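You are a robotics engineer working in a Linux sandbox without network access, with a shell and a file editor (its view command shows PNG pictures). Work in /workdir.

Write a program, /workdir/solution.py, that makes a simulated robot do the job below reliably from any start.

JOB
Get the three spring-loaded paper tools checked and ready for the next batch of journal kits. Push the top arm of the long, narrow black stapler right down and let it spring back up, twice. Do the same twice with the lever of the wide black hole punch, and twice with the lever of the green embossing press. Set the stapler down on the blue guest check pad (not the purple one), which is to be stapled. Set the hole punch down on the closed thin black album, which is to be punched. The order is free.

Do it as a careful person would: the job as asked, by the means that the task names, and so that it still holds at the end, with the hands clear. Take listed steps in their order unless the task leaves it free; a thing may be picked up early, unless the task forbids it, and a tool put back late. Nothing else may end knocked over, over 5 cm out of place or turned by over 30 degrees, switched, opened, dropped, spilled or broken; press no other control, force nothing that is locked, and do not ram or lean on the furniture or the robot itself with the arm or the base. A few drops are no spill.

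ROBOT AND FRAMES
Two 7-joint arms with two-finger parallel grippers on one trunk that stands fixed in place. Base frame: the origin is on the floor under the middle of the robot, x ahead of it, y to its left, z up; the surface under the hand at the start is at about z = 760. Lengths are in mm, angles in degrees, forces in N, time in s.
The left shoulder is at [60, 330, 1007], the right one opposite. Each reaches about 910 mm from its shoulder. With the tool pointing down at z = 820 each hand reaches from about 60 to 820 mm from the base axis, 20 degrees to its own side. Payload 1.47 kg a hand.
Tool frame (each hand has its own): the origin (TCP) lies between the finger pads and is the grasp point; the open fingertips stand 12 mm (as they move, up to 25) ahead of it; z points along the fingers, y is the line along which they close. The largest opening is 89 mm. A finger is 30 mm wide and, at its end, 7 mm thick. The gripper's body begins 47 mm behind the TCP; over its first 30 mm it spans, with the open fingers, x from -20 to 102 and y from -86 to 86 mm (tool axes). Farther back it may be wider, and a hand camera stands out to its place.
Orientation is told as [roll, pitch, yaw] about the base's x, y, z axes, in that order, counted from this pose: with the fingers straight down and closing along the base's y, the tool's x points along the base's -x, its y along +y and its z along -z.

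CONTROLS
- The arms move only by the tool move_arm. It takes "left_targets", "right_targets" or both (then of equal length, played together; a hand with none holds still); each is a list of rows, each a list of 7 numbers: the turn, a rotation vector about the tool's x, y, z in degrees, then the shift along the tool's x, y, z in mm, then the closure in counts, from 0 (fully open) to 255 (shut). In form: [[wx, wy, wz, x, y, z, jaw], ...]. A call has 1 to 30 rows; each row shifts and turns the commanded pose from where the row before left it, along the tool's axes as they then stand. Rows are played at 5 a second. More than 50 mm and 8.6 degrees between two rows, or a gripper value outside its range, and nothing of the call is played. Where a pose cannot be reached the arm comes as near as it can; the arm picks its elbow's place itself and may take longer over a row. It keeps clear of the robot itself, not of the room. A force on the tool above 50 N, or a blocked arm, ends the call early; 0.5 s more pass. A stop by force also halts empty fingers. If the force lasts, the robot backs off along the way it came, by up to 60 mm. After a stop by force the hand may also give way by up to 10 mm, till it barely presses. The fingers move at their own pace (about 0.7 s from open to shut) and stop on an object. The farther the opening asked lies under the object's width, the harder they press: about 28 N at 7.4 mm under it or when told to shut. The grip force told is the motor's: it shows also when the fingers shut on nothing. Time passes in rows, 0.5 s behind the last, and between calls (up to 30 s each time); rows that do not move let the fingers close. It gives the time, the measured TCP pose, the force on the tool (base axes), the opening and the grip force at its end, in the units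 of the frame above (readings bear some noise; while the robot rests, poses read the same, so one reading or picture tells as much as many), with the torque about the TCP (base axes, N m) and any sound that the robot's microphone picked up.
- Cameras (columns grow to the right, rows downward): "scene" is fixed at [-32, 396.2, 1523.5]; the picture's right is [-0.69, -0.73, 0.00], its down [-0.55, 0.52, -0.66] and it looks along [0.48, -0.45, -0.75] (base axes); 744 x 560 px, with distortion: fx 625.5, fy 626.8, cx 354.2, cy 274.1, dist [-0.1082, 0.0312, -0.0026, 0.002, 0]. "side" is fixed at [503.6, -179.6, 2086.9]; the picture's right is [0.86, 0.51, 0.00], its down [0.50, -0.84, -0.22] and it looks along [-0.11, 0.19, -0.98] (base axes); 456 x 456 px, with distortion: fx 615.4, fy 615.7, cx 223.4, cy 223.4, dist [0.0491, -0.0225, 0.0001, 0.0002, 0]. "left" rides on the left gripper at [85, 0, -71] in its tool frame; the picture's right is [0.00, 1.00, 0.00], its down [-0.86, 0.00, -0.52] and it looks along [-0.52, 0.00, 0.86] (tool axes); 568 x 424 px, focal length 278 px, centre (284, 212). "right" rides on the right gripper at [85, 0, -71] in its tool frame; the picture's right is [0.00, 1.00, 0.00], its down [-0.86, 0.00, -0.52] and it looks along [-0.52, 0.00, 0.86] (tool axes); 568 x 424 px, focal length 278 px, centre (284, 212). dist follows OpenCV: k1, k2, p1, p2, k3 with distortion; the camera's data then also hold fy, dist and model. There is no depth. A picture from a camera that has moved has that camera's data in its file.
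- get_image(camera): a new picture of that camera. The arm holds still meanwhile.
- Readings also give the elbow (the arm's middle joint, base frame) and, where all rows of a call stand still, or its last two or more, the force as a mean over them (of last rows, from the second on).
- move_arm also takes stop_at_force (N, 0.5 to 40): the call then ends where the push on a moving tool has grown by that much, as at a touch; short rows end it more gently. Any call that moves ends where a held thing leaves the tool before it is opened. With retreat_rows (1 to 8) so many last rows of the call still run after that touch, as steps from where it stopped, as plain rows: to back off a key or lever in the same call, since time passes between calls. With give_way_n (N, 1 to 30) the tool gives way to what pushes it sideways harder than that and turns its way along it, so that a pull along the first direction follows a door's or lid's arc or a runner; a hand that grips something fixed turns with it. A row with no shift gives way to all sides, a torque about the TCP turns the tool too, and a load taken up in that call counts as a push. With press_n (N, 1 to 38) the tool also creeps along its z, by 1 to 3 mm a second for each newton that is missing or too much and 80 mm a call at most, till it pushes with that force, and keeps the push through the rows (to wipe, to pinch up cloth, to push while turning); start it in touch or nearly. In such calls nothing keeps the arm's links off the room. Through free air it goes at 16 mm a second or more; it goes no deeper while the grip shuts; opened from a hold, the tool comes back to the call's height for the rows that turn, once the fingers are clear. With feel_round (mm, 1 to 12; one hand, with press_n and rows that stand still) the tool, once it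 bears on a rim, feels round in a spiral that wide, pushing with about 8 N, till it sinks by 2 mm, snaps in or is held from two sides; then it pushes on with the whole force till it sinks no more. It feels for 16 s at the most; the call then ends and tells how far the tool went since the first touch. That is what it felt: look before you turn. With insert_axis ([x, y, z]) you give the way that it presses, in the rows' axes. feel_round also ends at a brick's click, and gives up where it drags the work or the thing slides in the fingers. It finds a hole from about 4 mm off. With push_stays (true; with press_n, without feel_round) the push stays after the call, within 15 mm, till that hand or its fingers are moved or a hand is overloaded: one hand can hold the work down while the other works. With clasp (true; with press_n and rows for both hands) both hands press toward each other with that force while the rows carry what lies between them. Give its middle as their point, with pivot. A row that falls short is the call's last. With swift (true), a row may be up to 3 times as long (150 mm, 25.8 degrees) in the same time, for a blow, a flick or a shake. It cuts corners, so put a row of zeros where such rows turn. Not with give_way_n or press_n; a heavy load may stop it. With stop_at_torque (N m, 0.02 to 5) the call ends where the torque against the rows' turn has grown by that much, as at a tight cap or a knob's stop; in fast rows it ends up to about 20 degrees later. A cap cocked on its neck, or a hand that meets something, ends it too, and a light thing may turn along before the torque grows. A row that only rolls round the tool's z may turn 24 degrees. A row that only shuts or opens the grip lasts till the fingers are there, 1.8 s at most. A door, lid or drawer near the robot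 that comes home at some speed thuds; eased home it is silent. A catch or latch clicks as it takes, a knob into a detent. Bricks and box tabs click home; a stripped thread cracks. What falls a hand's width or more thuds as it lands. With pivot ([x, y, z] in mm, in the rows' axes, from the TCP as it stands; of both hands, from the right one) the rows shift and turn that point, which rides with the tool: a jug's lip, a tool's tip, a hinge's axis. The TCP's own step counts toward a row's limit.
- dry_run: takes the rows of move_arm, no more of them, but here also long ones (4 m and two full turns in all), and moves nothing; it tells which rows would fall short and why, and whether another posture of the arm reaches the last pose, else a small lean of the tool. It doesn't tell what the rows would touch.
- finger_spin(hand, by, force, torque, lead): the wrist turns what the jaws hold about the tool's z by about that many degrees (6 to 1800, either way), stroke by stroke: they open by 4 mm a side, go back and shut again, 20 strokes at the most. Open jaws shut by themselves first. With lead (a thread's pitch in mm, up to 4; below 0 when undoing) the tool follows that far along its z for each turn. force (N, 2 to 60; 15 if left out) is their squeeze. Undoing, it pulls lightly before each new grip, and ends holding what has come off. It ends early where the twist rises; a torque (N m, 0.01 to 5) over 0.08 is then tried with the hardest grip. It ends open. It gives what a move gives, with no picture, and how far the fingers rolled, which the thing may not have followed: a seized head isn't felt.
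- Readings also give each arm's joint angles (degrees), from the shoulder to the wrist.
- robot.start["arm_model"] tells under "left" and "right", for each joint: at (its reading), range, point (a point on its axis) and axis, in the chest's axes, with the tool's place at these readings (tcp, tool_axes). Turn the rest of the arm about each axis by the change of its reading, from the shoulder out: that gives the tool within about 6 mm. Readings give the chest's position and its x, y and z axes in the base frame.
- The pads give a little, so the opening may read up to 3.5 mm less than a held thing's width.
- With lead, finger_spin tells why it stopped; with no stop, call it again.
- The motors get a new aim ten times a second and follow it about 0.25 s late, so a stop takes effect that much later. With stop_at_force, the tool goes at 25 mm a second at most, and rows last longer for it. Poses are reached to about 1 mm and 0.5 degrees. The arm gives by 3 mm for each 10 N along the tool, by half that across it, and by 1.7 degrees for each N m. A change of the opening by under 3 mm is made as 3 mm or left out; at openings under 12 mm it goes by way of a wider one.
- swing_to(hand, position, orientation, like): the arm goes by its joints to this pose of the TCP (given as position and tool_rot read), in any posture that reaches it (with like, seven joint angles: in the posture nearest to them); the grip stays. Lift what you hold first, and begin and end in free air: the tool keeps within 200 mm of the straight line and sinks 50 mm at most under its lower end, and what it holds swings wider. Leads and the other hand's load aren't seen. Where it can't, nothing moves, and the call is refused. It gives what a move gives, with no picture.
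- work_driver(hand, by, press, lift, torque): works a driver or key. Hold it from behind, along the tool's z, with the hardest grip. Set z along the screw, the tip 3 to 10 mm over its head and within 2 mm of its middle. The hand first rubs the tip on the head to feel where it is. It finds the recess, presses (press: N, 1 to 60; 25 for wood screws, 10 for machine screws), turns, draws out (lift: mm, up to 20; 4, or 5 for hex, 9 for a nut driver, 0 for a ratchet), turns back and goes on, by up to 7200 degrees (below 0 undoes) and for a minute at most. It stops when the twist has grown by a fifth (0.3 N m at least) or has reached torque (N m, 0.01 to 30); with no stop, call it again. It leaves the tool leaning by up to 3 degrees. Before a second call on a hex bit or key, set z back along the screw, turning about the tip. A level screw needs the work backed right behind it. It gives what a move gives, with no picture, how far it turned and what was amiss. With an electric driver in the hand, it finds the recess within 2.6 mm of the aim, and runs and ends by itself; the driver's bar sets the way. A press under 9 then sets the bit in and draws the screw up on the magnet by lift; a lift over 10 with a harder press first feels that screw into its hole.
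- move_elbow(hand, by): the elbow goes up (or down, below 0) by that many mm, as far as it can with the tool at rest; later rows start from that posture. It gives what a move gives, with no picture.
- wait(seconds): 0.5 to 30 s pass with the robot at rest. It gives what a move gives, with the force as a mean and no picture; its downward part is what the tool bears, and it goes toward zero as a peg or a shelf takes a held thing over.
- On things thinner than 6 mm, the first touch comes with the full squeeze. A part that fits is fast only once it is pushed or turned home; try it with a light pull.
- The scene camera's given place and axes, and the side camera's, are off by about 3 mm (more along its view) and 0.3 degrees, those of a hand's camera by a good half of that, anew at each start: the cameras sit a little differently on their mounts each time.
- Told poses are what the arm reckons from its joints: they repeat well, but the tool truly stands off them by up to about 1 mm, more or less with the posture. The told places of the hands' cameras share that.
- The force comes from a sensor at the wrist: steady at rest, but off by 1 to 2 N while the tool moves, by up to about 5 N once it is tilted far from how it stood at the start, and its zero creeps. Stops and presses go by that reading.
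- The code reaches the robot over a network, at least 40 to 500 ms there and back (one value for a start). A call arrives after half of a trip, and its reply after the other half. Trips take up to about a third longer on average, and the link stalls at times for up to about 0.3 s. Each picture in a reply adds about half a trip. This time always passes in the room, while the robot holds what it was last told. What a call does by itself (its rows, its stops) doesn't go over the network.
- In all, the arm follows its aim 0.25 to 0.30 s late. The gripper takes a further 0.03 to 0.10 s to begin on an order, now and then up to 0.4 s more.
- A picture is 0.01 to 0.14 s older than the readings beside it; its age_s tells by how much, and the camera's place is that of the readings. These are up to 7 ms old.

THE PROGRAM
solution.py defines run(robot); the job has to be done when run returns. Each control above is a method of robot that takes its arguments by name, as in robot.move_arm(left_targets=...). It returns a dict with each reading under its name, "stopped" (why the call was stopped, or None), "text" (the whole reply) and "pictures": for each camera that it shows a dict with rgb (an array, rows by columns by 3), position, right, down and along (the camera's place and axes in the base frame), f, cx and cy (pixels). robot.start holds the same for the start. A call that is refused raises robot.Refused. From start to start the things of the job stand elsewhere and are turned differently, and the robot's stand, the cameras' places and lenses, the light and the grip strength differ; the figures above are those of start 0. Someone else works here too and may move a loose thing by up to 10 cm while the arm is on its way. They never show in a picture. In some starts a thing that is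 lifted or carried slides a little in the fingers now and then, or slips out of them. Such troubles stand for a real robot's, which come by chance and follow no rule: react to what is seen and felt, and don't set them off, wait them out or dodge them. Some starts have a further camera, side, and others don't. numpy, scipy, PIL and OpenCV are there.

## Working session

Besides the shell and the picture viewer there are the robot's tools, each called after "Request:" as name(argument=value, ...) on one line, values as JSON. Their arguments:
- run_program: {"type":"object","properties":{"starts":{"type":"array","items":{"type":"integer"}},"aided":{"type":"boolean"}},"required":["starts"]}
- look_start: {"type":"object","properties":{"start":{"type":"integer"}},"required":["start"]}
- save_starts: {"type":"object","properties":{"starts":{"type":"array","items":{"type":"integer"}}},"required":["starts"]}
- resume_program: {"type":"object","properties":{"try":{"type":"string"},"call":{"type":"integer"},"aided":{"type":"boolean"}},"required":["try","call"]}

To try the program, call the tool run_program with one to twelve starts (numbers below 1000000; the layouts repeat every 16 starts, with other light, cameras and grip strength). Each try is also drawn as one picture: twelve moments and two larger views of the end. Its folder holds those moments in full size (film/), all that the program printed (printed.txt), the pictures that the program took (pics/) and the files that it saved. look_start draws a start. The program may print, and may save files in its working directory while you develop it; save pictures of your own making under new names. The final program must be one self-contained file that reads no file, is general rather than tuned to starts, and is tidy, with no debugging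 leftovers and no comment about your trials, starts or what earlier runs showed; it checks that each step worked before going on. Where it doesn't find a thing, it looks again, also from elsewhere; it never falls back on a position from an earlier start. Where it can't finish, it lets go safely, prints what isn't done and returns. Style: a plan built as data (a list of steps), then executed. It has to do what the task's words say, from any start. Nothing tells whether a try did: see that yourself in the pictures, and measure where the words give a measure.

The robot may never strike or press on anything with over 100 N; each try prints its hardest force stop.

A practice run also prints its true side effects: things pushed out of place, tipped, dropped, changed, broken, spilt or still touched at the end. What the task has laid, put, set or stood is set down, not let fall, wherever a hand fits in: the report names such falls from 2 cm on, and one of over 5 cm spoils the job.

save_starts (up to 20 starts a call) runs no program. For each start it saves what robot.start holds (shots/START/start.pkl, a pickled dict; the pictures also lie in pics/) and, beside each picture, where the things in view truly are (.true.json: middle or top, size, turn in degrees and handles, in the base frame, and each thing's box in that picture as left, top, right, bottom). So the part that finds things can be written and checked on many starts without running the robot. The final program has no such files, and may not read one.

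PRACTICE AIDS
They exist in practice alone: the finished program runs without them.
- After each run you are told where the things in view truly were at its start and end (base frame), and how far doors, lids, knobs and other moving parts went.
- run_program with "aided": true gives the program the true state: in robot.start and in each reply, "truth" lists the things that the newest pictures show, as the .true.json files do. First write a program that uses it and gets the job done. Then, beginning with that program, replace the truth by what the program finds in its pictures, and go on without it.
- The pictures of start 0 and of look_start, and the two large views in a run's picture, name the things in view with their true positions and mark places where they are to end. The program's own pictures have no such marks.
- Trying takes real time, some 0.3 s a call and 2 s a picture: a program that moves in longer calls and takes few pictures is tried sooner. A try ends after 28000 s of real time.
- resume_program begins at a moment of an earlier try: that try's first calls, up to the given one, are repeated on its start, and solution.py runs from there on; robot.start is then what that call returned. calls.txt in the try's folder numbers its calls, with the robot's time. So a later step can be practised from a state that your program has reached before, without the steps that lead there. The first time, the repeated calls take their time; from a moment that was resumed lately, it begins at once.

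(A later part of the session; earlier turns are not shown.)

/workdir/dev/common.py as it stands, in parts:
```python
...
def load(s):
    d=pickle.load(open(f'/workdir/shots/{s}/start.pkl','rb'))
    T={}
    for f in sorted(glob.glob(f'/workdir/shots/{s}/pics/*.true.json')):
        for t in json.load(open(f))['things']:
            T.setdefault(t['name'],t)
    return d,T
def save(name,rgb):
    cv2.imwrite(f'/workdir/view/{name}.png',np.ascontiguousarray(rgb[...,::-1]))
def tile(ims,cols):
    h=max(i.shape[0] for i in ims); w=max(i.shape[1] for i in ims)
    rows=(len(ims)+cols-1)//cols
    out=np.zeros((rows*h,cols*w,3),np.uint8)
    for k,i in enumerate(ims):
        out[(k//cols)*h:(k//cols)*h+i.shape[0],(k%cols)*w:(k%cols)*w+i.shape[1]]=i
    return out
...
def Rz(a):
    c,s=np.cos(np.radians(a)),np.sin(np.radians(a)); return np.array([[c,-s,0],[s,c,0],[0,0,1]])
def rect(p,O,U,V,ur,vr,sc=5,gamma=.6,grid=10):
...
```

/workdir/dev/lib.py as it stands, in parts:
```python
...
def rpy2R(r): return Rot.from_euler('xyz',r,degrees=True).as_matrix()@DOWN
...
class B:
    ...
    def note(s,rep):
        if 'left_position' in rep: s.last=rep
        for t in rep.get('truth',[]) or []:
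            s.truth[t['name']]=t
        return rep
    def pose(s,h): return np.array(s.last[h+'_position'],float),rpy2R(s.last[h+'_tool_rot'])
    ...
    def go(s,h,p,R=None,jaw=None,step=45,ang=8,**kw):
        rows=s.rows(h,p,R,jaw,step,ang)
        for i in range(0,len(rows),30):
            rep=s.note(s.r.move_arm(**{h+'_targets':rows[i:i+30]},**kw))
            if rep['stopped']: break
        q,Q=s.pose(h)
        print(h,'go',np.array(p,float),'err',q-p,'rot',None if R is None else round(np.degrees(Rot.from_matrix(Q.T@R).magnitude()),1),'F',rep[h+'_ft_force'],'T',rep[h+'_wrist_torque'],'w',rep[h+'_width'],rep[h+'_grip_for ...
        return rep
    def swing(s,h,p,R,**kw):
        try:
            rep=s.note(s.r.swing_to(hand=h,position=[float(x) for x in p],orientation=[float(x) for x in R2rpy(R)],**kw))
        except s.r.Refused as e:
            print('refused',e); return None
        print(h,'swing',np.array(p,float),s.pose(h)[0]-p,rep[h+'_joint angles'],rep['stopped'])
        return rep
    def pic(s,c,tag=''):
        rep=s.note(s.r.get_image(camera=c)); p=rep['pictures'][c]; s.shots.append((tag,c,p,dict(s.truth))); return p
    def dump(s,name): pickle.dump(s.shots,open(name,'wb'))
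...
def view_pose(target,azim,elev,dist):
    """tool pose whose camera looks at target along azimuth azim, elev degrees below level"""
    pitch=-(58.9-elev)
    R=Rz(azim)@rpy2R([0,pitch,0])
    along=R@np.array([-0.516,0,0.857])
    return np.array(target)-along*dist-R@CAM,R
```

View /workdir/view/a.png

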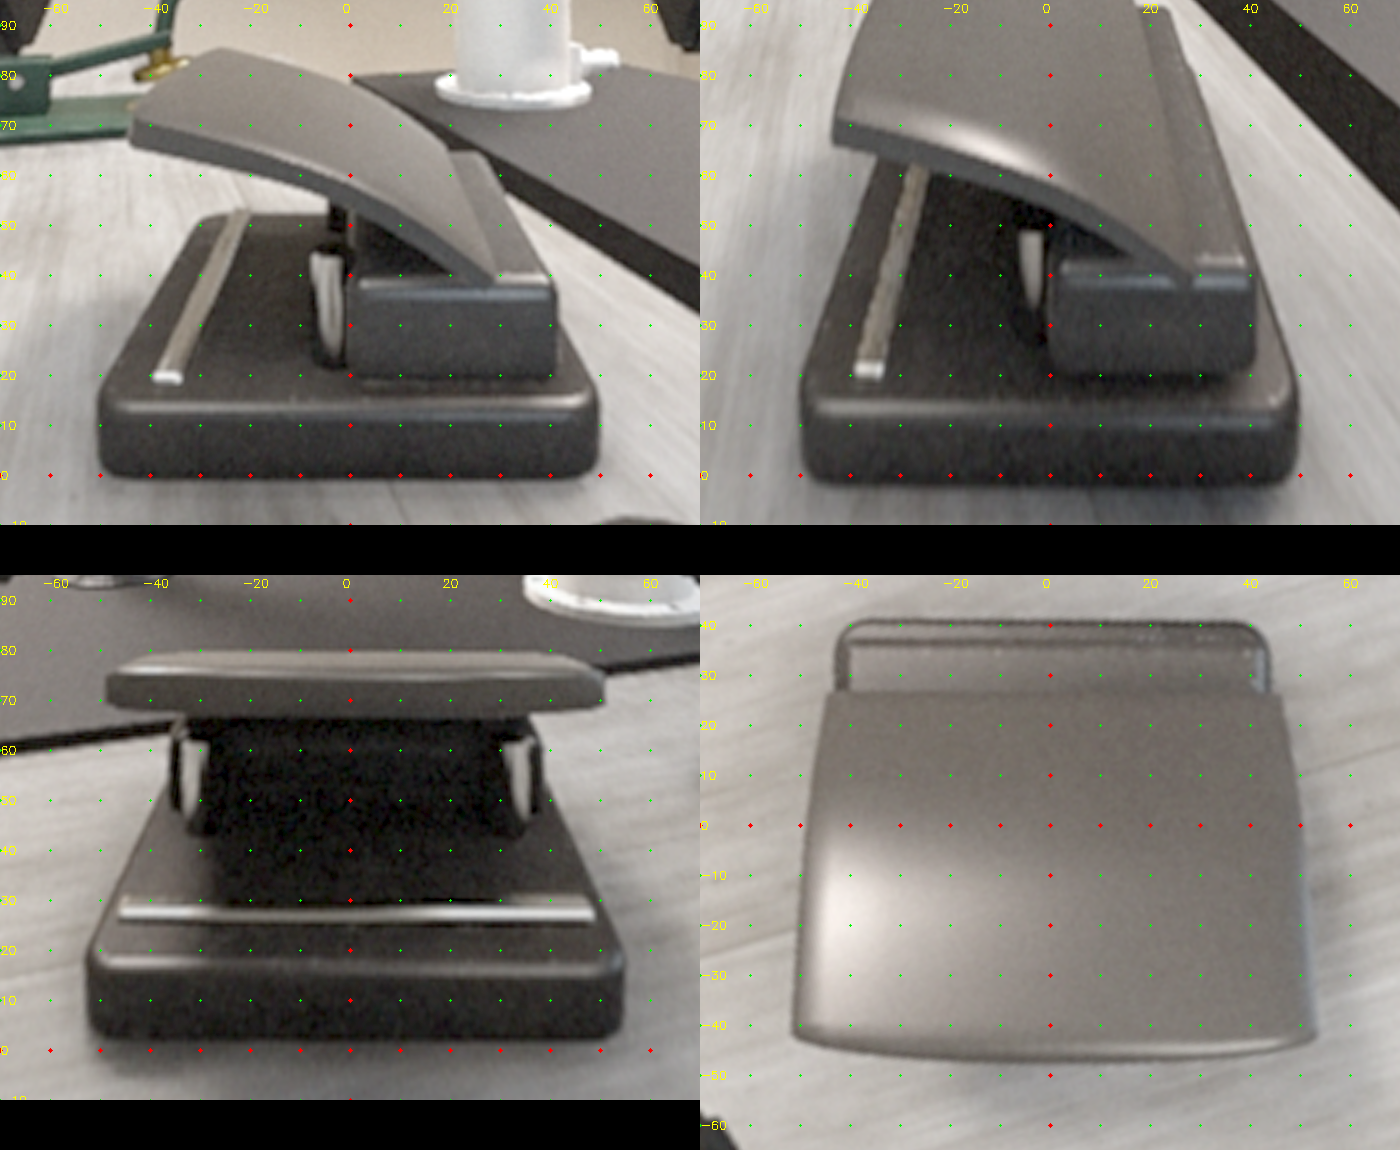

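```bash
cd /workdir; cat > dev/ex2.py <<'E'
def look(b,h,c,views,tag):
    for az,el,d in views:
        p,R=view_pose(c,az,el,d)
        q,_=b.pose(h)
        b.go(h,[q[0],q[1],max(q[2],970)])
        if b.swing(h,[p[0],p[1],max(p[2],970)],R) is None: continue
        b.go(h,p,R,stop_at_force=10)
        b.pic(h,f'{tag} {az} {el}')
    q,_=b.pose(h)
    b.go(h,[q[0],q[1],max(q[2],970)])
def profile(b,h,name,xy,yaw,ztop):
    b.swing(h,[*xy,960],rpy2R([0,0,yaw]))
    b.go(h,[*xy,ztop+40],rpy2R([0,0,yaw]),jaw=255,step=20)
    b.go(h,[*xy,ztop+15],rpy2R([0,0,yaw]),step=2,stop_at_force=2)
    for k in range(26):
        rep=b.note(b.r.move_arm(**{h+'_targets':[[0,0,0,0,0,2,255],[0,0,0,0,0,0,255],[0,0,0,0,0,0,255]]}))
        print('PROF',name,rep[h+'_position'],rep[h+'_ft_force'],b.truth[name]['now'],b.truth[name]['handles'],rep['stopped'])
        if rep[h+'_ft_force'][2]>40 or rep['stopped']: break
    b.pic('scene',name)
    b.go(h,[*xy,960],step=15)
def run(robot):
    b=B(robot)
    b.go('right',[400,-400,1100],rpy2R([0,0,0]))
    c=np.array(b.truth['stapler']['centre'])+[0,0,10]
    look(b,'left',c,[(42,88,230),(-48,18,220),(-48,45,220),(-138,25,230),(132,20,220)],'stapler')
    profile(b,'left','stapler arm',np.array([368,241])+55*np.array([.743,.669]),42-90,816)
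    profile(b,'left','hole punch lever',[354,52],73,832)
    b.go('left',[400,300,1100],rpy2R([0,0,0]))
    c=np.array(b.truth['embossing press']['centre'])+[0,0,25]
    look(b,'right',c,[(0,88,250),(90,18,240),(90,50,240),(170,35,250)],'press')
    profile(b,'right','embossing press lever',[326,-230],90,856)
    b.swing('right',[450,-170,1000],rpy2R([0,0,90]))
    for jaw in (0,128,255):
      for yaw in (-90+90,-90):
        b.go('left',[450,130,1000],rpy2R([0,0,yaw]),jaw=jaw)
        p,R=view_pose([450,130,1050],90,5,260)
        if jaw==0 and yaw==0: b.swing('right',p,R)
        b.pic('right',f'grip {jaw} {yaw}')
    b.dump('ex2.pkl')
E
cat dev/lib.py dev/ex2.py > solution.py
```

```text
(no output)
```

Request:
run_program(starts=[0], aided=true)

```text
start 0: the program ran to its end; ended at 200 s after 128 calls; force stops 0; side effects: none; picture: runs/003_start0/film.png
truly, at the start (base frame, mm): stapler arm middle [367.0, 240.0, 801.0], turned to -0.0 degrees (shut 0.0, open 9.0); hole punch lever middle [331.0, 59.0, 818.0], turned to -0.0 degrees (shut 0.0, open 16.0); embossing press lever middle [368.0, -230.0, 808.0], turned to -13.0 degrees (shut -13.0, open 0.0); stapler middle [368.0, 241.0, 776.0], turned -138.0 degrees; guest check pad middle [630.0, 53.0, 771.0], turned -126.0 degrees; hole punch middle [321.0, 62.0, 779.0], turned 73.0 degrees; black album middle [576.0, -84.0, 766.0], turned 88.0 degrees; embossing press middle [385.0, -230.0, 781.0], turned -90.0 degrees; sleigh envelope middle [604.0, 276.0, 765.0], turned -113.0 degrees; black album cover middle [576.0, -81.0, 771.0], turned to -0.0 degrees (shut 0.0, open 178.0); grey receipt card middle [624.0, 363.0, 769.0], turned -92.0 degrees; teddy bear envelope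 middle [643.0, 268.0, 766.0], turned -113.0 degrees; manila tag card middle [624.0, 416.0, 768.0], turned -80.0 degrees; postage stamp middle [661.0, 368.0, 771.0], turned -111.0 degrees; postage stamp middle [656.0, 391.0, 771.0], turned -125.0 degrees; cactus envelope middle [678.0, 255.0, 766.0], turned -114.0 degrees
truly, at the end (base frame, mm): stapler arm middle [368.0, 240.0, 801.0], turned to -0.0 degrees (shut 0.0, open 9.0); hole punch lever middle [331.0, 58.0, 818.0], turned to -0.0 degrees (shut 0.0, open 16.0); embossing press lever middle [368.0, -230.0, 808.0], turned to -13.0 degrees (shut -13.0, open 0.0); stapler middle [369.0, 241.0, 776.0], turned -138.0 degrees; guest check pad middle [630.0, 53.0, 771.0], turned -126.0 degrees; hole punch middle [321.0, 61.0, 779.0], turned 73.0 degrees; black album middle [576.0, -84.0, 766.0], turned 88.0 degrees; top check of the blue pad middle [625.0, 56.0, 774.0], turned to -0.0 degrees (shut 0.0, open 170.0); top check of the purple pad middle [633.0, 57.0, 767.0], turned to -0.0 degrees (shut 0.0, open 170.0); guest check pad middle [638.0, 55.0, 764.0], turned -115.0 degrees; sleigh envelope middle [604.0, 276.0, 765.0], turned -113.0 degrees; teddy bear envelope middle [643.0, 268.0, 766.0], turned -113.0 degrees; black album cover middle [576.0, -81.0, 771.0], turned to -0.0 degrees (shut 0.0, open 178.0); coffee dyed paper middle [690.0, 203.0, 763.0], turned -90.0 degrees; cactus envelope middle [678.0, 255.0, 766.0], turned -114.0 degrees; manila divider middle [694.0, 247.0, 763.0], turned -117.0 degrees
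truly, parts that move: stapler arm turns from 0 (shut) to 9 (open) degrees: -0 at the start, -0 to 9 on the way, -0 at the end; hole punch lever turns from 0 (shut) to 16 (open) degrees: -0 at the start, -0 to 16 on the way, -0 at the end; embossing press lever turns from -13 (shut) to 0 (open) degrees: -13 at the start, -13 to 0 on the way, -13 at the end; black album cover turns from 0 (shut) to 178 (open) degrees: -0 at the start, -0 to -0 on the way, -0 at the end; top check of the blue pad turns from 0 (shut) to 170 (open) degrees: -0 at the start, -0 to -0 on the way, -0 at the end; top check of the purple pad turns from 0 (shut) to 170 (open) degrees: -0 at the start, -0 to -0 on the way, -0 at the end
press lever [326.5, -229.7, 860.5] [-1.5, 0.6, 5.8] -4.7 [[318.0, -230.0, 837.0]] None
PROF embossing press lever [326.2, -229.7, 858.9] [-1.6, 0.4, 6.2] -3.9 [[318.0, -230.0, 835.0]] None
PROF embossing press lever [326.6, -229.5, 857.1] [-1.9, 0.3, 6.6] -3.0 [[317.0, -230.0, 833.0]] None
PROF embossing press lever [326.2, -229.4, 854.7] [-2.0, 0.3, 6.9] -1.9 [[316.0, -230.0, 831.0]] None
PROF embossing press lever [326.2, -229.3, 853.5] [-1.5, 0.2, 7.3] -1.2 [[316.0, -230.0, 830.0]] None
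PROF embossing press lever [326.3, -228.9, 851.2] [-1.8, 0.3, 7.6] -0.2 [[315.0, -230.0, 827.0]] None
PROF embossing press lever [326.2, -228.9, 850.7] [-3.8, -0.6, 11.7] 0.0 [[315.0, -230.0, 827.0]] None
PROF embossing press lever [327.2, -229.2, 850.8] [-5.0, 0.8, 14.6] 0.0 [[315.0, -230.0, 827.0]] None
PROF embossing press lever [327.6, -229.1, 850.7] [-6.8, -1.7, 20.0] 0.0 [[315.0, -230.0, 827.0]] None
PROF embossing press lever [327.8, -229.1, 850.5] [-7.9, -1.2, 24.6] 0.0 [[315.0, -230.0, 827.0]] None
PROF embossing press lever [327.8, -229.0, 850.5] [-8.5, -3.7, 29.7] 0.0 [[315.0, -230.0, 827.0]] None
PROF embossing press lever [328.6, -228.9, 850.3] [-11.4, -2.9, 34.3] 0.0 [[315.0, -230.0, 827.0]] None
PROF embossing press lever [328.6, -228.9, 850.2] [-11.4, -3.9, 39.2] 0.0 [[315.0, -230.0, 827.0]] None
PROF embossing press lever [328.7, -228.8, 850.2] [-13.7, -5.0, 44.3] 0.0 [[315.0, -230.0, 827.0]] None
right go [ 326. -230.  960.] err [ -2.   -2.3 -17.8] rot None F [-0.1, -0.1, 0.0] T [0.01, -0.01, 0.0] w 0.0 22.3 t 178.4 None []
right swing [ 450. -170. 1000.] [ 0.6 -0.1  0.3] [4.6, -10.6, 16.4, 122.2, 3.3, 68.2, 109.6] None
left go [ 450.  130. 1000.] err [ 0.5  0.4 -0.1] rot 0.3 F [0.6, -0.1, 0.1] T [0.01, 0.08, 0.01] w 88.8 0.0 t 181.7 None []
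right swing [ 450.   -21.6 1099.7] [-0.1 -0.5 -0. ] [53.0, -14.8, -29.1, 124.5, 52.1, 56.0, 87.0] None
left go [ 450.  130. 1000.] err [0.1 0.1 0.1] rot 9.9 F [-0.1, 0.2, -0.2] T [-0.02, -0.01, 0.01] w 88.8 0.1 t 187.0 None []
left go [ 450.  130. 1000.] err [ 0.2 -0.2 -0.3] rot 0.3 F [0.1, 0.5, -0.2] T [-0.08, 0.02, 0.01] w 44.5 0.0 t 190.0 None []
left go [ 450.  130. 1000.] err [ 0.1  0.9 -2. ] rot 9.9 F [0.4, 0.2, 0.0] T [-0.04, 0.07, 0.01] w 44.5 0.1 t 193.4 None []
left go [ 450.  130. 1000.] err [-0.1 -0.6  0.3] rot 0.2 F [0.2, 0.2, -0.4] T [-0.03, 0.04, 0.02] w 0.0 22.8 t 196.4 None []
left go [ 450.  130. 1000.] err [-1.4 -0.3 -0.3] rot 9.7 F [0.2, 0.2, 0.1] T [-0.02, 0.06, 0.01] w 0.0 22.9 t 199.6 None []
```

```bash
cd /workdir; grep -E "PROF|refused" runs/003_start0/printed.txt | cut -c6- | sed 's/ None//; s/embossing press lever/E/; s/hole punch lever/P/; s/stapler arm/S/' | head -58; python3 - <<'E'
import sys; sys.path.insert(0,'dev')
from common import *
S=pickle.load(open('runs/003_start0/ex2.pkl','rb'))
ims=[]
for tag,c,p,T in S:
    if c=='scene': continue
    im=p['rgb'][::-1,::-1].copy()
    im=(255*(im/255.)**0.65).astype(np.uint8)
    cv2.putText(im,tag,(5,25),0,.7,(255,255,0),2); ims.append(im[:360,84:484] if 0 else im)
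save('a',cv2.resize(tile(ims,4),None,fx=.75,fy=.75,interpolation=cv2.INTER_AREA))
E
```

```text
S [409.1, 278.0, 838.9] [0.8, 1.0, 1.8] 2.1 [[399.0, 269.0, 812.0]]
S [409.1, 277.6, 836.6] [1.0, 1.0, 2.1] 3.2 [[399.0, 269.0, 810.0]]
S [409.4, 277.8, 835.0] [0.8, 0.7, 2.5] 4.1 [[399.0, 269.0, 809.0]]
S [409.5, 278.3, 833.1] [1.5, 1.7, 3.1] 5.1 [[399.0, 269.0, 807.0]]
S [409.6, 278.1, 831.4] [1.9, 1.9, 3.5] 6.0 [[400.0, 270.0, 806.0]]
S [409.6, 278.0, 829.7] [2.2, 1.8, 3.7] 6.8 [[400.0, 270.0, 804.0]]
S [409.8, 278.3, 827.5] [2.1, 1.9, 3.9] 8.0 [[400.0, 270.0, 802.0]]
S [410.3, 278.5, 826.2] [1.7, 1.6, 4.1] 8.6 [[400.0, 270.0, 801.0]]
S [410.2, 278.5, 825.3] [-0.2, 1.2, 8.3] 9.0 [[400.0, 270.0, 800.0]]
S [410.3, 278.5, 825.2] [-1.9, 1.0, 12.7] 9.0 [[400.0, 270.0, 800.0]]
S [410.3, 278.5, 825.1] [-2.7, -0.1, 17.4] 9.0 [[400.0, 270.0, 800.0]]
S [410.4, 278.3, 825.0] [-3.1, 1.1, 22.1] 9.0 [[401.0, 270.0, 800.0]]
S [410.6, 278.2, 824.9] [-4.9, 0.8, 27.0] 9.0 [[401.0, 270.0, 800.0]]
S [410.9, 278.2, 824.6] [-6.8, 0.9, 32.2] 9.0 [[401.0, 270.0, 800.0]]
S [411.3, 278.2, 824.6] [-8.7, 0.6, 37.4] 9.0 [[401.0, 270.0, 800.0]]
S [411.4, 278.0, 824.8] [-9.4, -0.6, 42.1] 9.0 [[402.0, 270.0, 800.0]]
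P [354.4, 51.7, 856.0] [-0.3, 0.5, 2.7] 0.5 [[356.0, 51.0, 831.0]]
P [354.8, 51.7, 854.6] [0.1, 0.7, 3.5] 1.6 [[357.0, 51.0, 830.0]]
P [355.1, 51.2, 853.7] [1.0, 1.2, 4.4] 2.3 [[358.0, 51.0, 829.0]]
P [355.2, 50.6, 852.3] [1.3, 1.4, 5.0] 3.4 [[358.0, 50.0, 828.0]]
P [355.7, 50.4, 850.2] [0.9, -0.1, 6.1] 5.1 [[359.0, 50.0, 826.0]]
P [356.3, 50.2, 849.1] [2.6, 0.6, 7.2] 6.0 [[359.0, 50.0, 825.0]]
P [356.8, 50.0, 847.3] [2.3, 0.4, 8.2] 7.5 [[360.0, 50.0, 823.0]]
P [357.1, 50.0, 846.2] [2.5, 0.7, 8.8] 8.4 [[361.0, 50.0, 822.0]]
P [357.6, 49.6, 844.5] [2.9, 0.4, 9.5] 9.8 [[361.0, 49.0, 820.0]]
P [357.9, 49.5, 843.5] [2.9, 0.5, 10.1] 10.7 [[362.0, 49.0, 819.0]]
P [358.2, 49.3, 842.0] [3.7, -0.3, 11.2] 11.9 [[362.0, 49.0, 818.0]]
P [358.8, 49.2, 840.4] [4.6, 1.0, 12.1] 13.1 [[362.0, 49.0, 816.0]]
P [359.1, 48.9, 838.5] [4.6, 0.9, 12.8] 14.5 [[363.0, 49.0, 814.0]]
P [359.3, 48.8, 837.2] [4.9, 0.5, 13.6] 15.6 [[363.0, 49.0, 813.0]]
P [359.4, 48.8, 836.7] [3.0, 2.2, 18.1] 16.0 [[363.0, 49.0, 812.0]]
P [359.3, 49.0, 836.6] [1.2, 4.1, 23.8] 16.0 [[363.0, 48.0, 812.0]]
P [359.4, 48.9, 836.5] [-0.7, 5.7, 29.1] 16.0 [[363.0, 48.0, 812.0]]
P [359.4, 48.8, 836.5] [-2.4, 7.7, 34.3] 16.0 [[363.0, 48.0, 812.0]]
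P [359.5, 48.6, 836.4] [-4.1, 9.1, 39.3] 16.0 [[363.0, 48.0, 812.0]]
P [359.7, 48.2, 836.6] [-5.6, 10.7, 43.9] 16.0 [[363.0, 48.0, 812.0]]
E [326.2, -230.0, 876.5] [-0.3, -0.1, 1.7] -11.8 [[325.0, -230.0, 851.0]]
E [325.9, -230.0, 875.2] [-1.1, 0.2, 2.5] -11.2 [[324.0, -230.0, 850.0]]
E [326.2, -229.9, 873.4] [-0.8, 0.1, 3.0] -10.5 [[324.0, -230.0, 848.0]]
E [326.6, -229.7, 871.0] [-0.3, 0.2, 2.9] -9.5 [[323.0, -230.0, 846.0]]
E [326.2, -229.8, 869.4] [-0.9, -0.1, 3.7] -8.8 [[322.0, -230.0, 845.0]]
E [326.2, -229.9, 867.5] [-1.3, -0.2, 3.7] -8.0 [[321.0, -230.0, 843.0]]
E [326.5, -229.6, 866.2] [-1.3, -0.2, 4.5] -7.4 [[321.0, -230.0, 842.0]]
E [326.4, -229.9, 864.1] [-1.4, 0.3, 5.0] -6.4 [[320.0, -230.0, 840.0]]
E [326.8, -229.5, 862.3] [-0.8, 0.7, 4.4] -5.6 [[319.0, -230.0, 839.0]]
E [326.5, -229.7, 860.5] [-1.5, 0.6, 5.8] -4.7 [[318.0, -230.0, 837.0]]
E [326.2, -229.7, 858.9] [-1.6, 0.4, 6.2] -3.9 [[318.0, -230.0, 835.0]]
E [326.6, -229.5, 857.1] [-1.9, 0.3, 6.6] -3.0 [[317.0, -230.0, 833.0]]
E [326.2, -229.4, 854.7] [-2.0, 0.3, 6.9] -1.9 [[316.0, -230.0, 831.0]]
E [326.2, -229.3, 853.5] [-1.5, 0.2, 7.3] -1.2 [[316.0, -230.0, 830.0]]
E [326.3, -228.9, 851.2] [-1.8, 0.3, 7.6] -0.2 [[315.0, -230.0, 827.0]]
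E [326.2, -228.9, 850.7] [-3.8, -0.6, 11.7] 0.0 [[315.0, -230.0, 827.0]]
E [327.2, -229.2, 850.8] [-5.0, 0.8, 14.6] 0.0 [[315.0, -230.0, 827.0]]
E [327.6, -229.1, 850.7] [-6.8, -1.7, 20.0] 0.0 [[315.0, -230.0, 827.0]]
E [327.8, -229.1, 850.5] [-7.9, -1.2, 24.6] 0.0 [[315.0, -230.0, 827.0]]
E [327.8, -229.0, 850.5] [-8.5, -3.7, 29.7] 0.0 [[315.0, -230.0, 827.0]]
E [328.6, -228.9, 850.3] [-11.4, -2.9, 34.3] 0.0 [[315.0, -230.0, 827.0]]
E [328.6, -228.9, 850.2] [-11.4, -3.9, 39.2] 0.0 [[315.0, -230.0, 827.0]]
```

View /workdir/view/a.png

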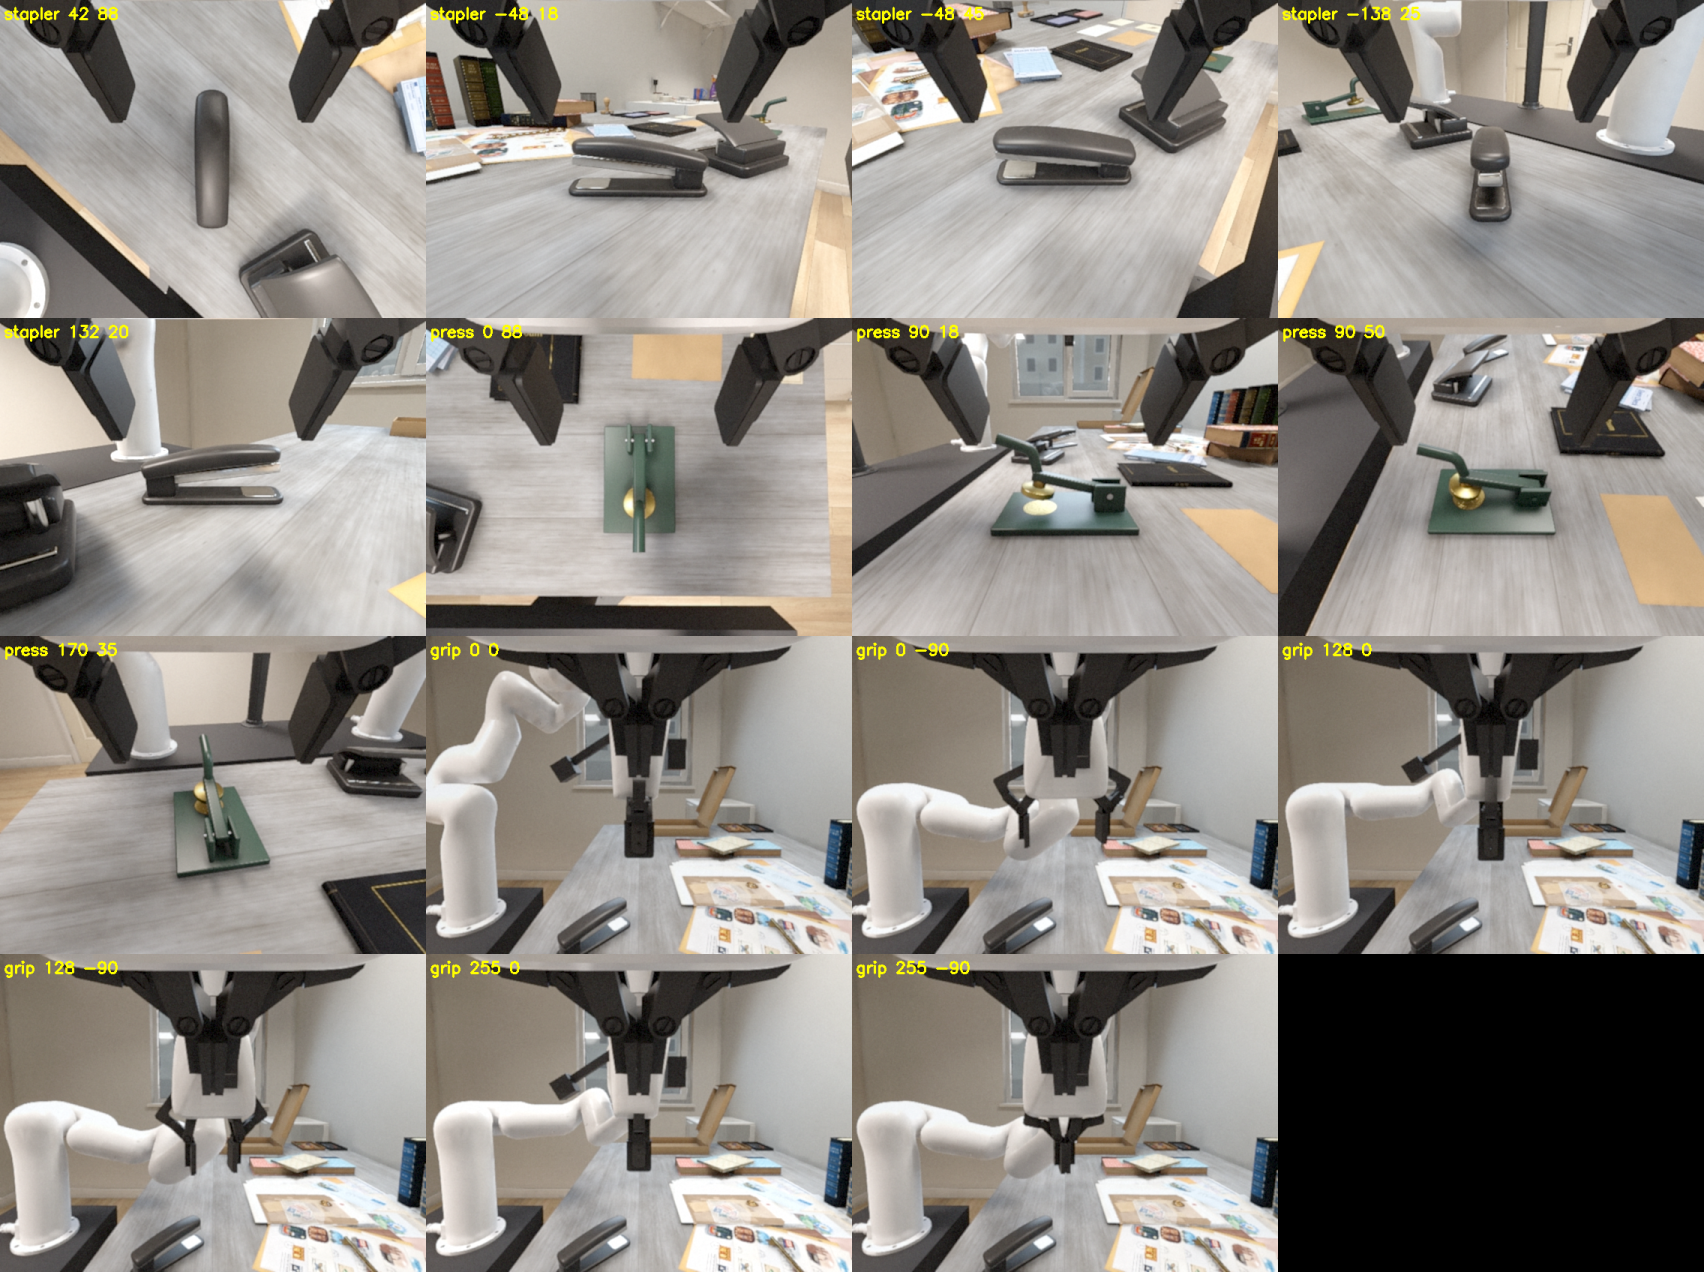

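```bash
cd /workdir; python3 - <<'E'
import sys; sys.path.insert(0,'dev')
from common import *
S={t:p for t,c,p,T in pickle.load(open('runs/003_start0/ex2.pkl','rb'))}
R=Rz(-138); O=np.array([368,241,760.])
ims=[rect(S['stapler -48 18'],O-R[:,1]*17,R[:,0],R[:,2],(-90,90),(-10,80),4),rect(S['stapler 42 88'],O+R[:,2]*48,R[:,0],R[:,1],(-90,90),(-40,40),4)]
R=Rz(-90); O=np.array([385,-230,760.])
ims+=[rect(S['press 90 18'],O,R[:,1],R[:,2],(-90,90),(-10,110),4),rect(S['press 0 88'],O+R[:,2]*9,R[:,1],R[:,0],(-110,90),(-60,60),4)]
save('a',np.vstack([tile(ims[:2]+[np.zeros((1,800,3),np.uint8)],3)[:,:1600],tile(ims[2:],2)]))
O=np.array([450,130,1000.])
ims=[rect(S[t],O,[1,0,0],[0,0,1],(-120,120),(-35,190),2.2) for t in ['grip 0 0','grip 0 -90','grip 255 -90']]
save('b',tile(ims,3))
E
```

```text
(no output)
```

View /workdir/view/a.png

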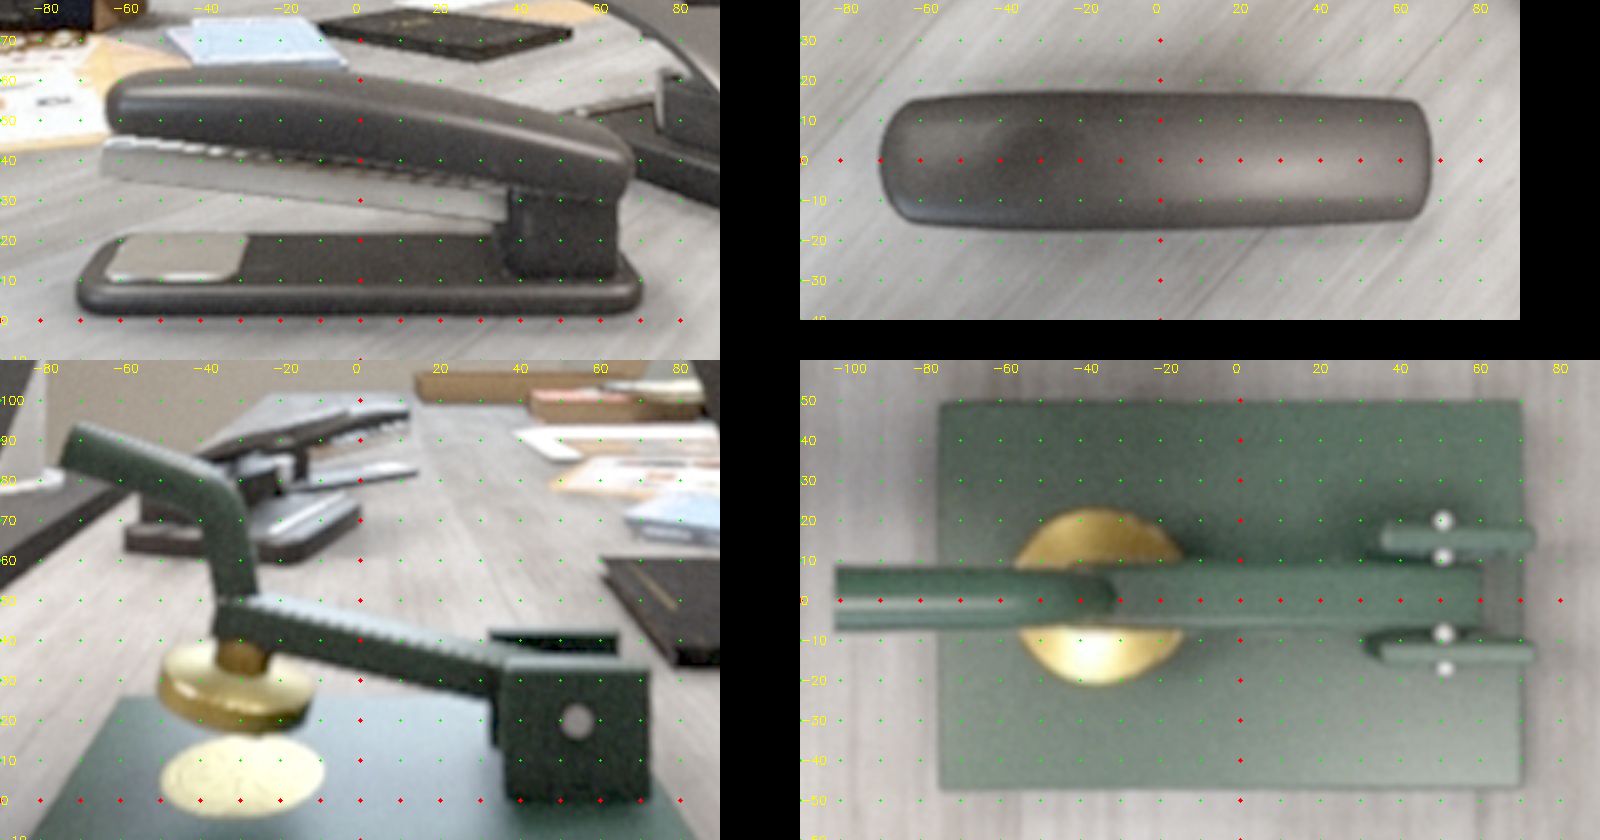

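View /workdir/view/b.png

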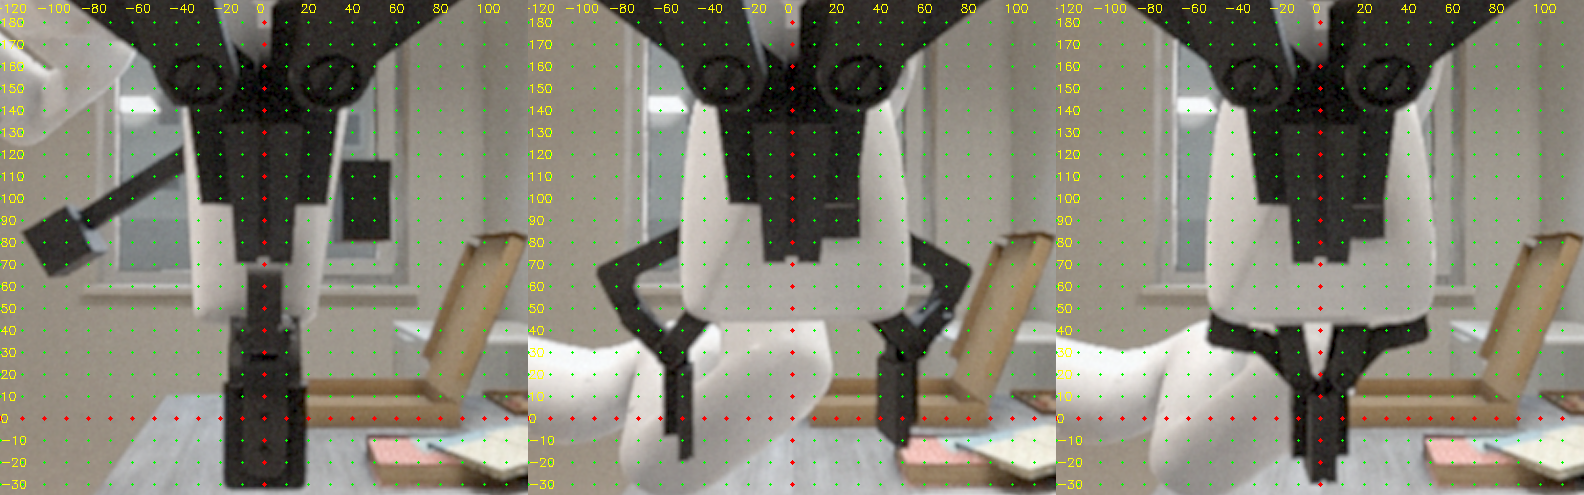

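```bash
cd /workdir
cat > dev/ex3.py <<'E'
def tiltR(az,phi):
    """fingers point along azimuth az, phi from vertical, camera on top"""
    return Rz(az)@Rot.from_euler('y',-phi,degrees=True).as_matrix()@rpy2R([0,0,180])
def jaw(w): return int(round(255*(1-w/88.8)))
def show(b,tag):
    t=b.truth['hole punch']; print('  TRUTH',tag,t['centre'],t['yaw'],t['tilt'],t['foot_top_z'],b.truth['hole punch lever']['now'])
def attempt(b,h,side,phi,corner):
    t=b.truth['hole punch']; O=np.array([*t['centre'][:2],760.]); Q=Rz(t['yaw'])
    az=t['yaw']+(180 if side>0 else 0)
    R=tiltR(az,phi)
    low=O+Q@np.array([side*corner[0],20.5,corner[1]])
    p=low+15*R[:,0]-22*R[:,2]
    b.jaw[h]=jaw(64)
    b.swing(h,p-70*R[:,2]+[0,0,60],R)
    b.go(h,p-70*R[:,2],R)
    b.pic(h,'pre')
    b.go(h,p-25*R[:,2],R)
    b.go(h,p,R,stop_at_force=4,step=5)
    b.note(b.r.move_arm(**{h+'_targets':[[0,0,0,0,0,0,255]]*2})); b.jaw[h]=255
    rep=b.note(b.r.wait(seconds=.5)); print('closed',rep[h+'_width'],rep[h+'_grip_force'],rep[h+'_ft_force'],rep[h+'_wrist_torque']); show(b,'closed')
    b.pic(h,'closed')
    b.go(h,p+[0,0,30],R,step=8); show(b,'lift')
    rep=b.note(b.r.wait(seconds=3)); print('held',rep[h+'_width'],rep[h+'_grip_force'],rep[h+'_ft_force'],rep[h+'_wrist_torque']); show(b,'held')
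    b.pic(h,'held')
    b.go(h,p+[0,0,-2],R,step=5,stop_at_force=5); show(b,'down')
    b.note(b.r.move_arm(**{h+'_targets':[[0,0,0,0,0,0,jaw(64)]]*2})); b.jaw[h]=jaw(64)
    b.go(h,p-70*R[:,2],R,step=20); show(b,'off')
    b.pic(h,'off')
def run(robot):
    b=B(robot)
    attempt(b,'right',-1,45,(55,17.5))
    attempt(b,'right',-1,58,(48,17.5))
    b.dump('ex.pkl')
E
cat dev/lib.py dev/ex3.py > solution.py
cat > dev/sheet.py <<'E'
import sys; sys.path.insert(0,'/workdir/dev')
from common import *
S=pickle.load(open(sys.argv[1],'rb'))
ims=[]
for tag,c,p,T in S:
    im=p['rgb'][::-1,::-1].copy() if c in('left','right') else p['rgb'].copy()
    im=(255*(im/255.)**0.7).astype(np.uint8)
    cv2.putText(im,tag,(5,25),0,.7,(255,255,0),2); ims.append(im)
f=float(sys.argv[3]) if len(sys.argv)>3 else .7
save('a',cv2.resize(tile(ims,int(sys.argv[2]) if len(sys.argv)>2 else 4),None,fx=f,fy=f,interpolation=cv2.INTER_AREA))
E
```

```text
(no output)
```

Request:
run_program(starts=[0], aided=true)

```text
start 0: the program ran to its end; ended at 38 s after 30 calls; force stops 0; side effects: none; picture: runs/004_start0/film.png
truly, at the start (base frame, mm): stapler arm middle [367.0, 240.0, 801.0], turned to -0.0 degrees (shut 0.0, open 9.0); hole punch lever middle [331.0, 59.0, 818.0], turned to -0.0 degrees (shut 0.0, open 16.0); embossing press lever middle [368.0, -230.0, 808.0], turned to -13.0 degrees (shut -13.0, open 0.0); stapler middle [368.0, 241.0, 776.0], turned -138.0 degrees; guest check pad middle [630.0, 53.0, 771.0], turned -126.0 degrees; hole punch middle [321.0, 62.0, 779.0], turned 73.0 degrees; black album middle [576.0, -84.0, 766.0], turned 88.0 degrees; embossing press middle [385.0, -230.0, 781.0], turned -90.0 degrees; sleigh envelope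 middle [604.0, 276.0, 765.0], turned -113.0 degrees; black album cover middle [576.0, -81.0, 771.0], turned to -0.0 degrees (shut 0.0, open 178.0); grey receipt card middle [624.0, 363.0, 769.0], turned -92.0 degrees; teddy bear envelope middle [643.0, 268.0, 766.0], turned -113.0 degrees; manila tag card middle [624.0, 416.0, 768.0], turned -80.0 degrees; postage stamp middle [661.0, 368.0, 771.0], turned -111.0 degrees; postage stamp middle [656.0, 391.0, 771.0], turned -125.0 degrees; cactus envelope middle [678.0, 255.0, 766.0], turned -114.0 degrees
truly, at the end (base frame, mm): stapler arm middle [367.0, 240.0, 801.0], turned to -0.0 degrees (shut 0.0, open 9.0); hole punch lever middle [334.0, 57.0, 818.0], turned to -0.0 degrees (shut 0.0, open 16.0); embossing press lever middle [368.0, -230.0, 808.0], turned to -13.0 degrees (shut -13.0, open 0.0); stapler middle [368.0, 241.0, 776.0], turned -138.0 degrees; guest check pad middle [630.0, 53.0, 771.0], turned -126.0 degrees; hole punch middle [324.0, 60.0, 779.0], turned 73.0 degrees; black album middle [576.0, -84.0, 766.0], turned 88.0 degrees; embossing press middle [385.0, -230.0, 781.0], turned -90.0 degrees; black album cover middle [576.0, -81.0, 771.0], turned to -0.0 degrees (shut 0.0, open 178.0); top check of the blue pad middle [625.0, 56.0, 774.0], turned to -0.0 degrees (shut 0.0, open 170.0); sleigh envelope middle [604.0, 276.0, 765.0], turned -113.0 degrees; top check of the purple pad middle [633.0, 57.0, 767.0], turned to -0.0 degrees (shut 0.0, open 170.0); guest check pad middle [638.0, 55.0, 764.0], turned -115.0 degrees; kraft backing card middle [575.0, -285.0, 760.0], turned -92.0 degrees; grey receipt card middle [624.0, 363.0, 769.0], turned -92.0 degrees; teddy bear envelope middle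 [643.0, 268.0, 766.0], turned -113.0 degrees
truly, parts that move: stapler arm turns from 0 (shut) to 9 (open) degrees: -0 at the start, -0 to -0 on the way, -0 at the end; hole punch lever turns from 0 (shut) to 16 (open) degrees: -0 at the start, -0 to -0 on the way, -0 at the end; embossing press lever turns from -13 (shut) to 0 (open) degrees: -13 at the start, -13 to -13 on the way, -13 at the end; black album cover turns from 0 (shut) to 178 (open) degrees: -0 at the start, -0 to -0 on the way, -0 at the end; top check of the blue pad turns from 0 (shut) to 170 (open) degrees: -0 at the start, -0 to -0 on the way, -0 at the end; top check of the purple pad turns from 0 (shut) to 170 (open) degrees: -0 at the start, -0 to -0 on the way, -0 at the end
 [283.9  10.7 803.7] err [-0.4  0.1  0.5] rot 0.1 F [-0.1, -0.1, 0.2] T [0.0, -0.01, -0.01] w 64.1 0.2 t 6.8 None []
closed 44.5 27.7 [-0.6, -1.0, 0.2] [-0.13, -0.02, 0.04]
  TRUTH closed [323.0, 65.0, 779.0] 74.0 0 [760.0, 798.0] -0.0
right go [283.9  10.7 833.7] err [-0.6 -0.3 -0.2] rot 0.1 F [-0.2, -0.1, -4.0] T [-0.16, 0.1, -0.03] w 44.0 27.8 t 11.3 None []
  TRUTH lift [323.0, 64.0, 808.0] 74.0 0 [789.0, 828.0] -0.0
held 44.0 27.9 [-0.3, 0.1, -3.9] [-0.19, 0.09, -0.04]
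  TRUTH held [323.0, 64.0, 808.0] 74.0 1 [789.0, 828.0] -0.0
right go [283.9  10.7 801.7] err [0.2 0.5 2.3] rot 0.6 F [0.1, -0.7, -2.5] T [0.01, 0.12, 0.02] w 44.0 27.8 t 17.6 stopped in row 7 (right hand): the force on the tool changed by as much as was asked; the commanded pose now lies on the row's line, as far along as the tool got []
  TRUTH down [323.0, 65.0, 779.0] 74.0 0 [760.0, 798.0] -0.0
right go [269.4 -36.7 853.2] err [0.4 0.1 0. ] rot 0.4 F [-0.1, -0.3, -0.3] T [0.07, -0.03, -0.01] w 64.7 0.0 t 20.4 None []
  TRUTH off [324.0, 65.0, 779.0] 74.0 0 [760.0, 798.0] -0.0
right swing [271.7 -42.8 899. ] [-0.3 -0.6  0. ] [56.8, -32.8, -8.5, 170.3, 123.1, 21.3, -142.7] None
right go [271.7 -42.8 839. ] err [0.7 0.8 0.2] rot 0.3 F [-0.3, -0.4, 0.1] T [0.03, -0.03, -0.02] w 64.7 0.1 t 22.8 None []
right go [282.3  -6.2 815.1] err [-0.5 -0.1 -1.4] rot 0.3 F [-0.5, 0.2, 0.2] T [-0.03, -0.05, -0.07] w 64.7 0.1 t 23.8 None []
right go [288.1  14.2 801.9] err [ 0.3 -0.3  0.5] rot 0.2 F [-0.3, 0.3, 0.4] T [-0.05, -0.01, -0.05] w 64.7 0.0 t 25.4 None []
closed 44.5 26.8 [-1.9, -2.1, 0.1] [0.07, 0.05, 0.04]
  TRUTH closed [325.0, 66.0, 779.0] 75.0 0 [760.0, 798.0] -0.0
right go [288.1  14.2 831.9] err [-0.6  0.6  0.8] rot 0.6 F [-0.4, 0.0, -3.7] T [-0.18, 0.1, -0.05] w 44.0 26.6 t 29.6 None []
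  TRUTH lift [325.0, 67.0, 808.0] 75.0 1 [788.0, 828.0] -0.0
held 44.0 26.8 [-0.6, -0.1, -4.2] [-0.12, 0.06, -0.08]
  TRUTH held [325.0, 67.0, 808.0] 75.0 1 [788.0, 828.0] -0.0
right go [288.1  14.2 799.9] err [ 0.7 -0.9  3.9] rot 0.5 F [0.0, -0.6, -3.2] T [-0.15, 0.08, -0.03] w 44.0 27.2 t 35.6 stopped in row 7 (right hand): the force on the tool changed by as much as was asked; the commanded pose now lies on the row's line, as far along as the tool got []
  TRUTH down [326.0, 65.0, 780.0] 75.0 1 [760.0, 800.0] -0.0
right go [271.7 -42.8 839. ] err [ 0.1 -0.4  0.4] rot 0.3 F [-0.4, 0.4, 0.2] T [-0.04, -0.03, -0.05] w 63.6 0.1 t 38.3 None []
  TRUTH off [324.0, 60.0, 779.0] 73.0 0 [760.0, 798.0] -0.0
```

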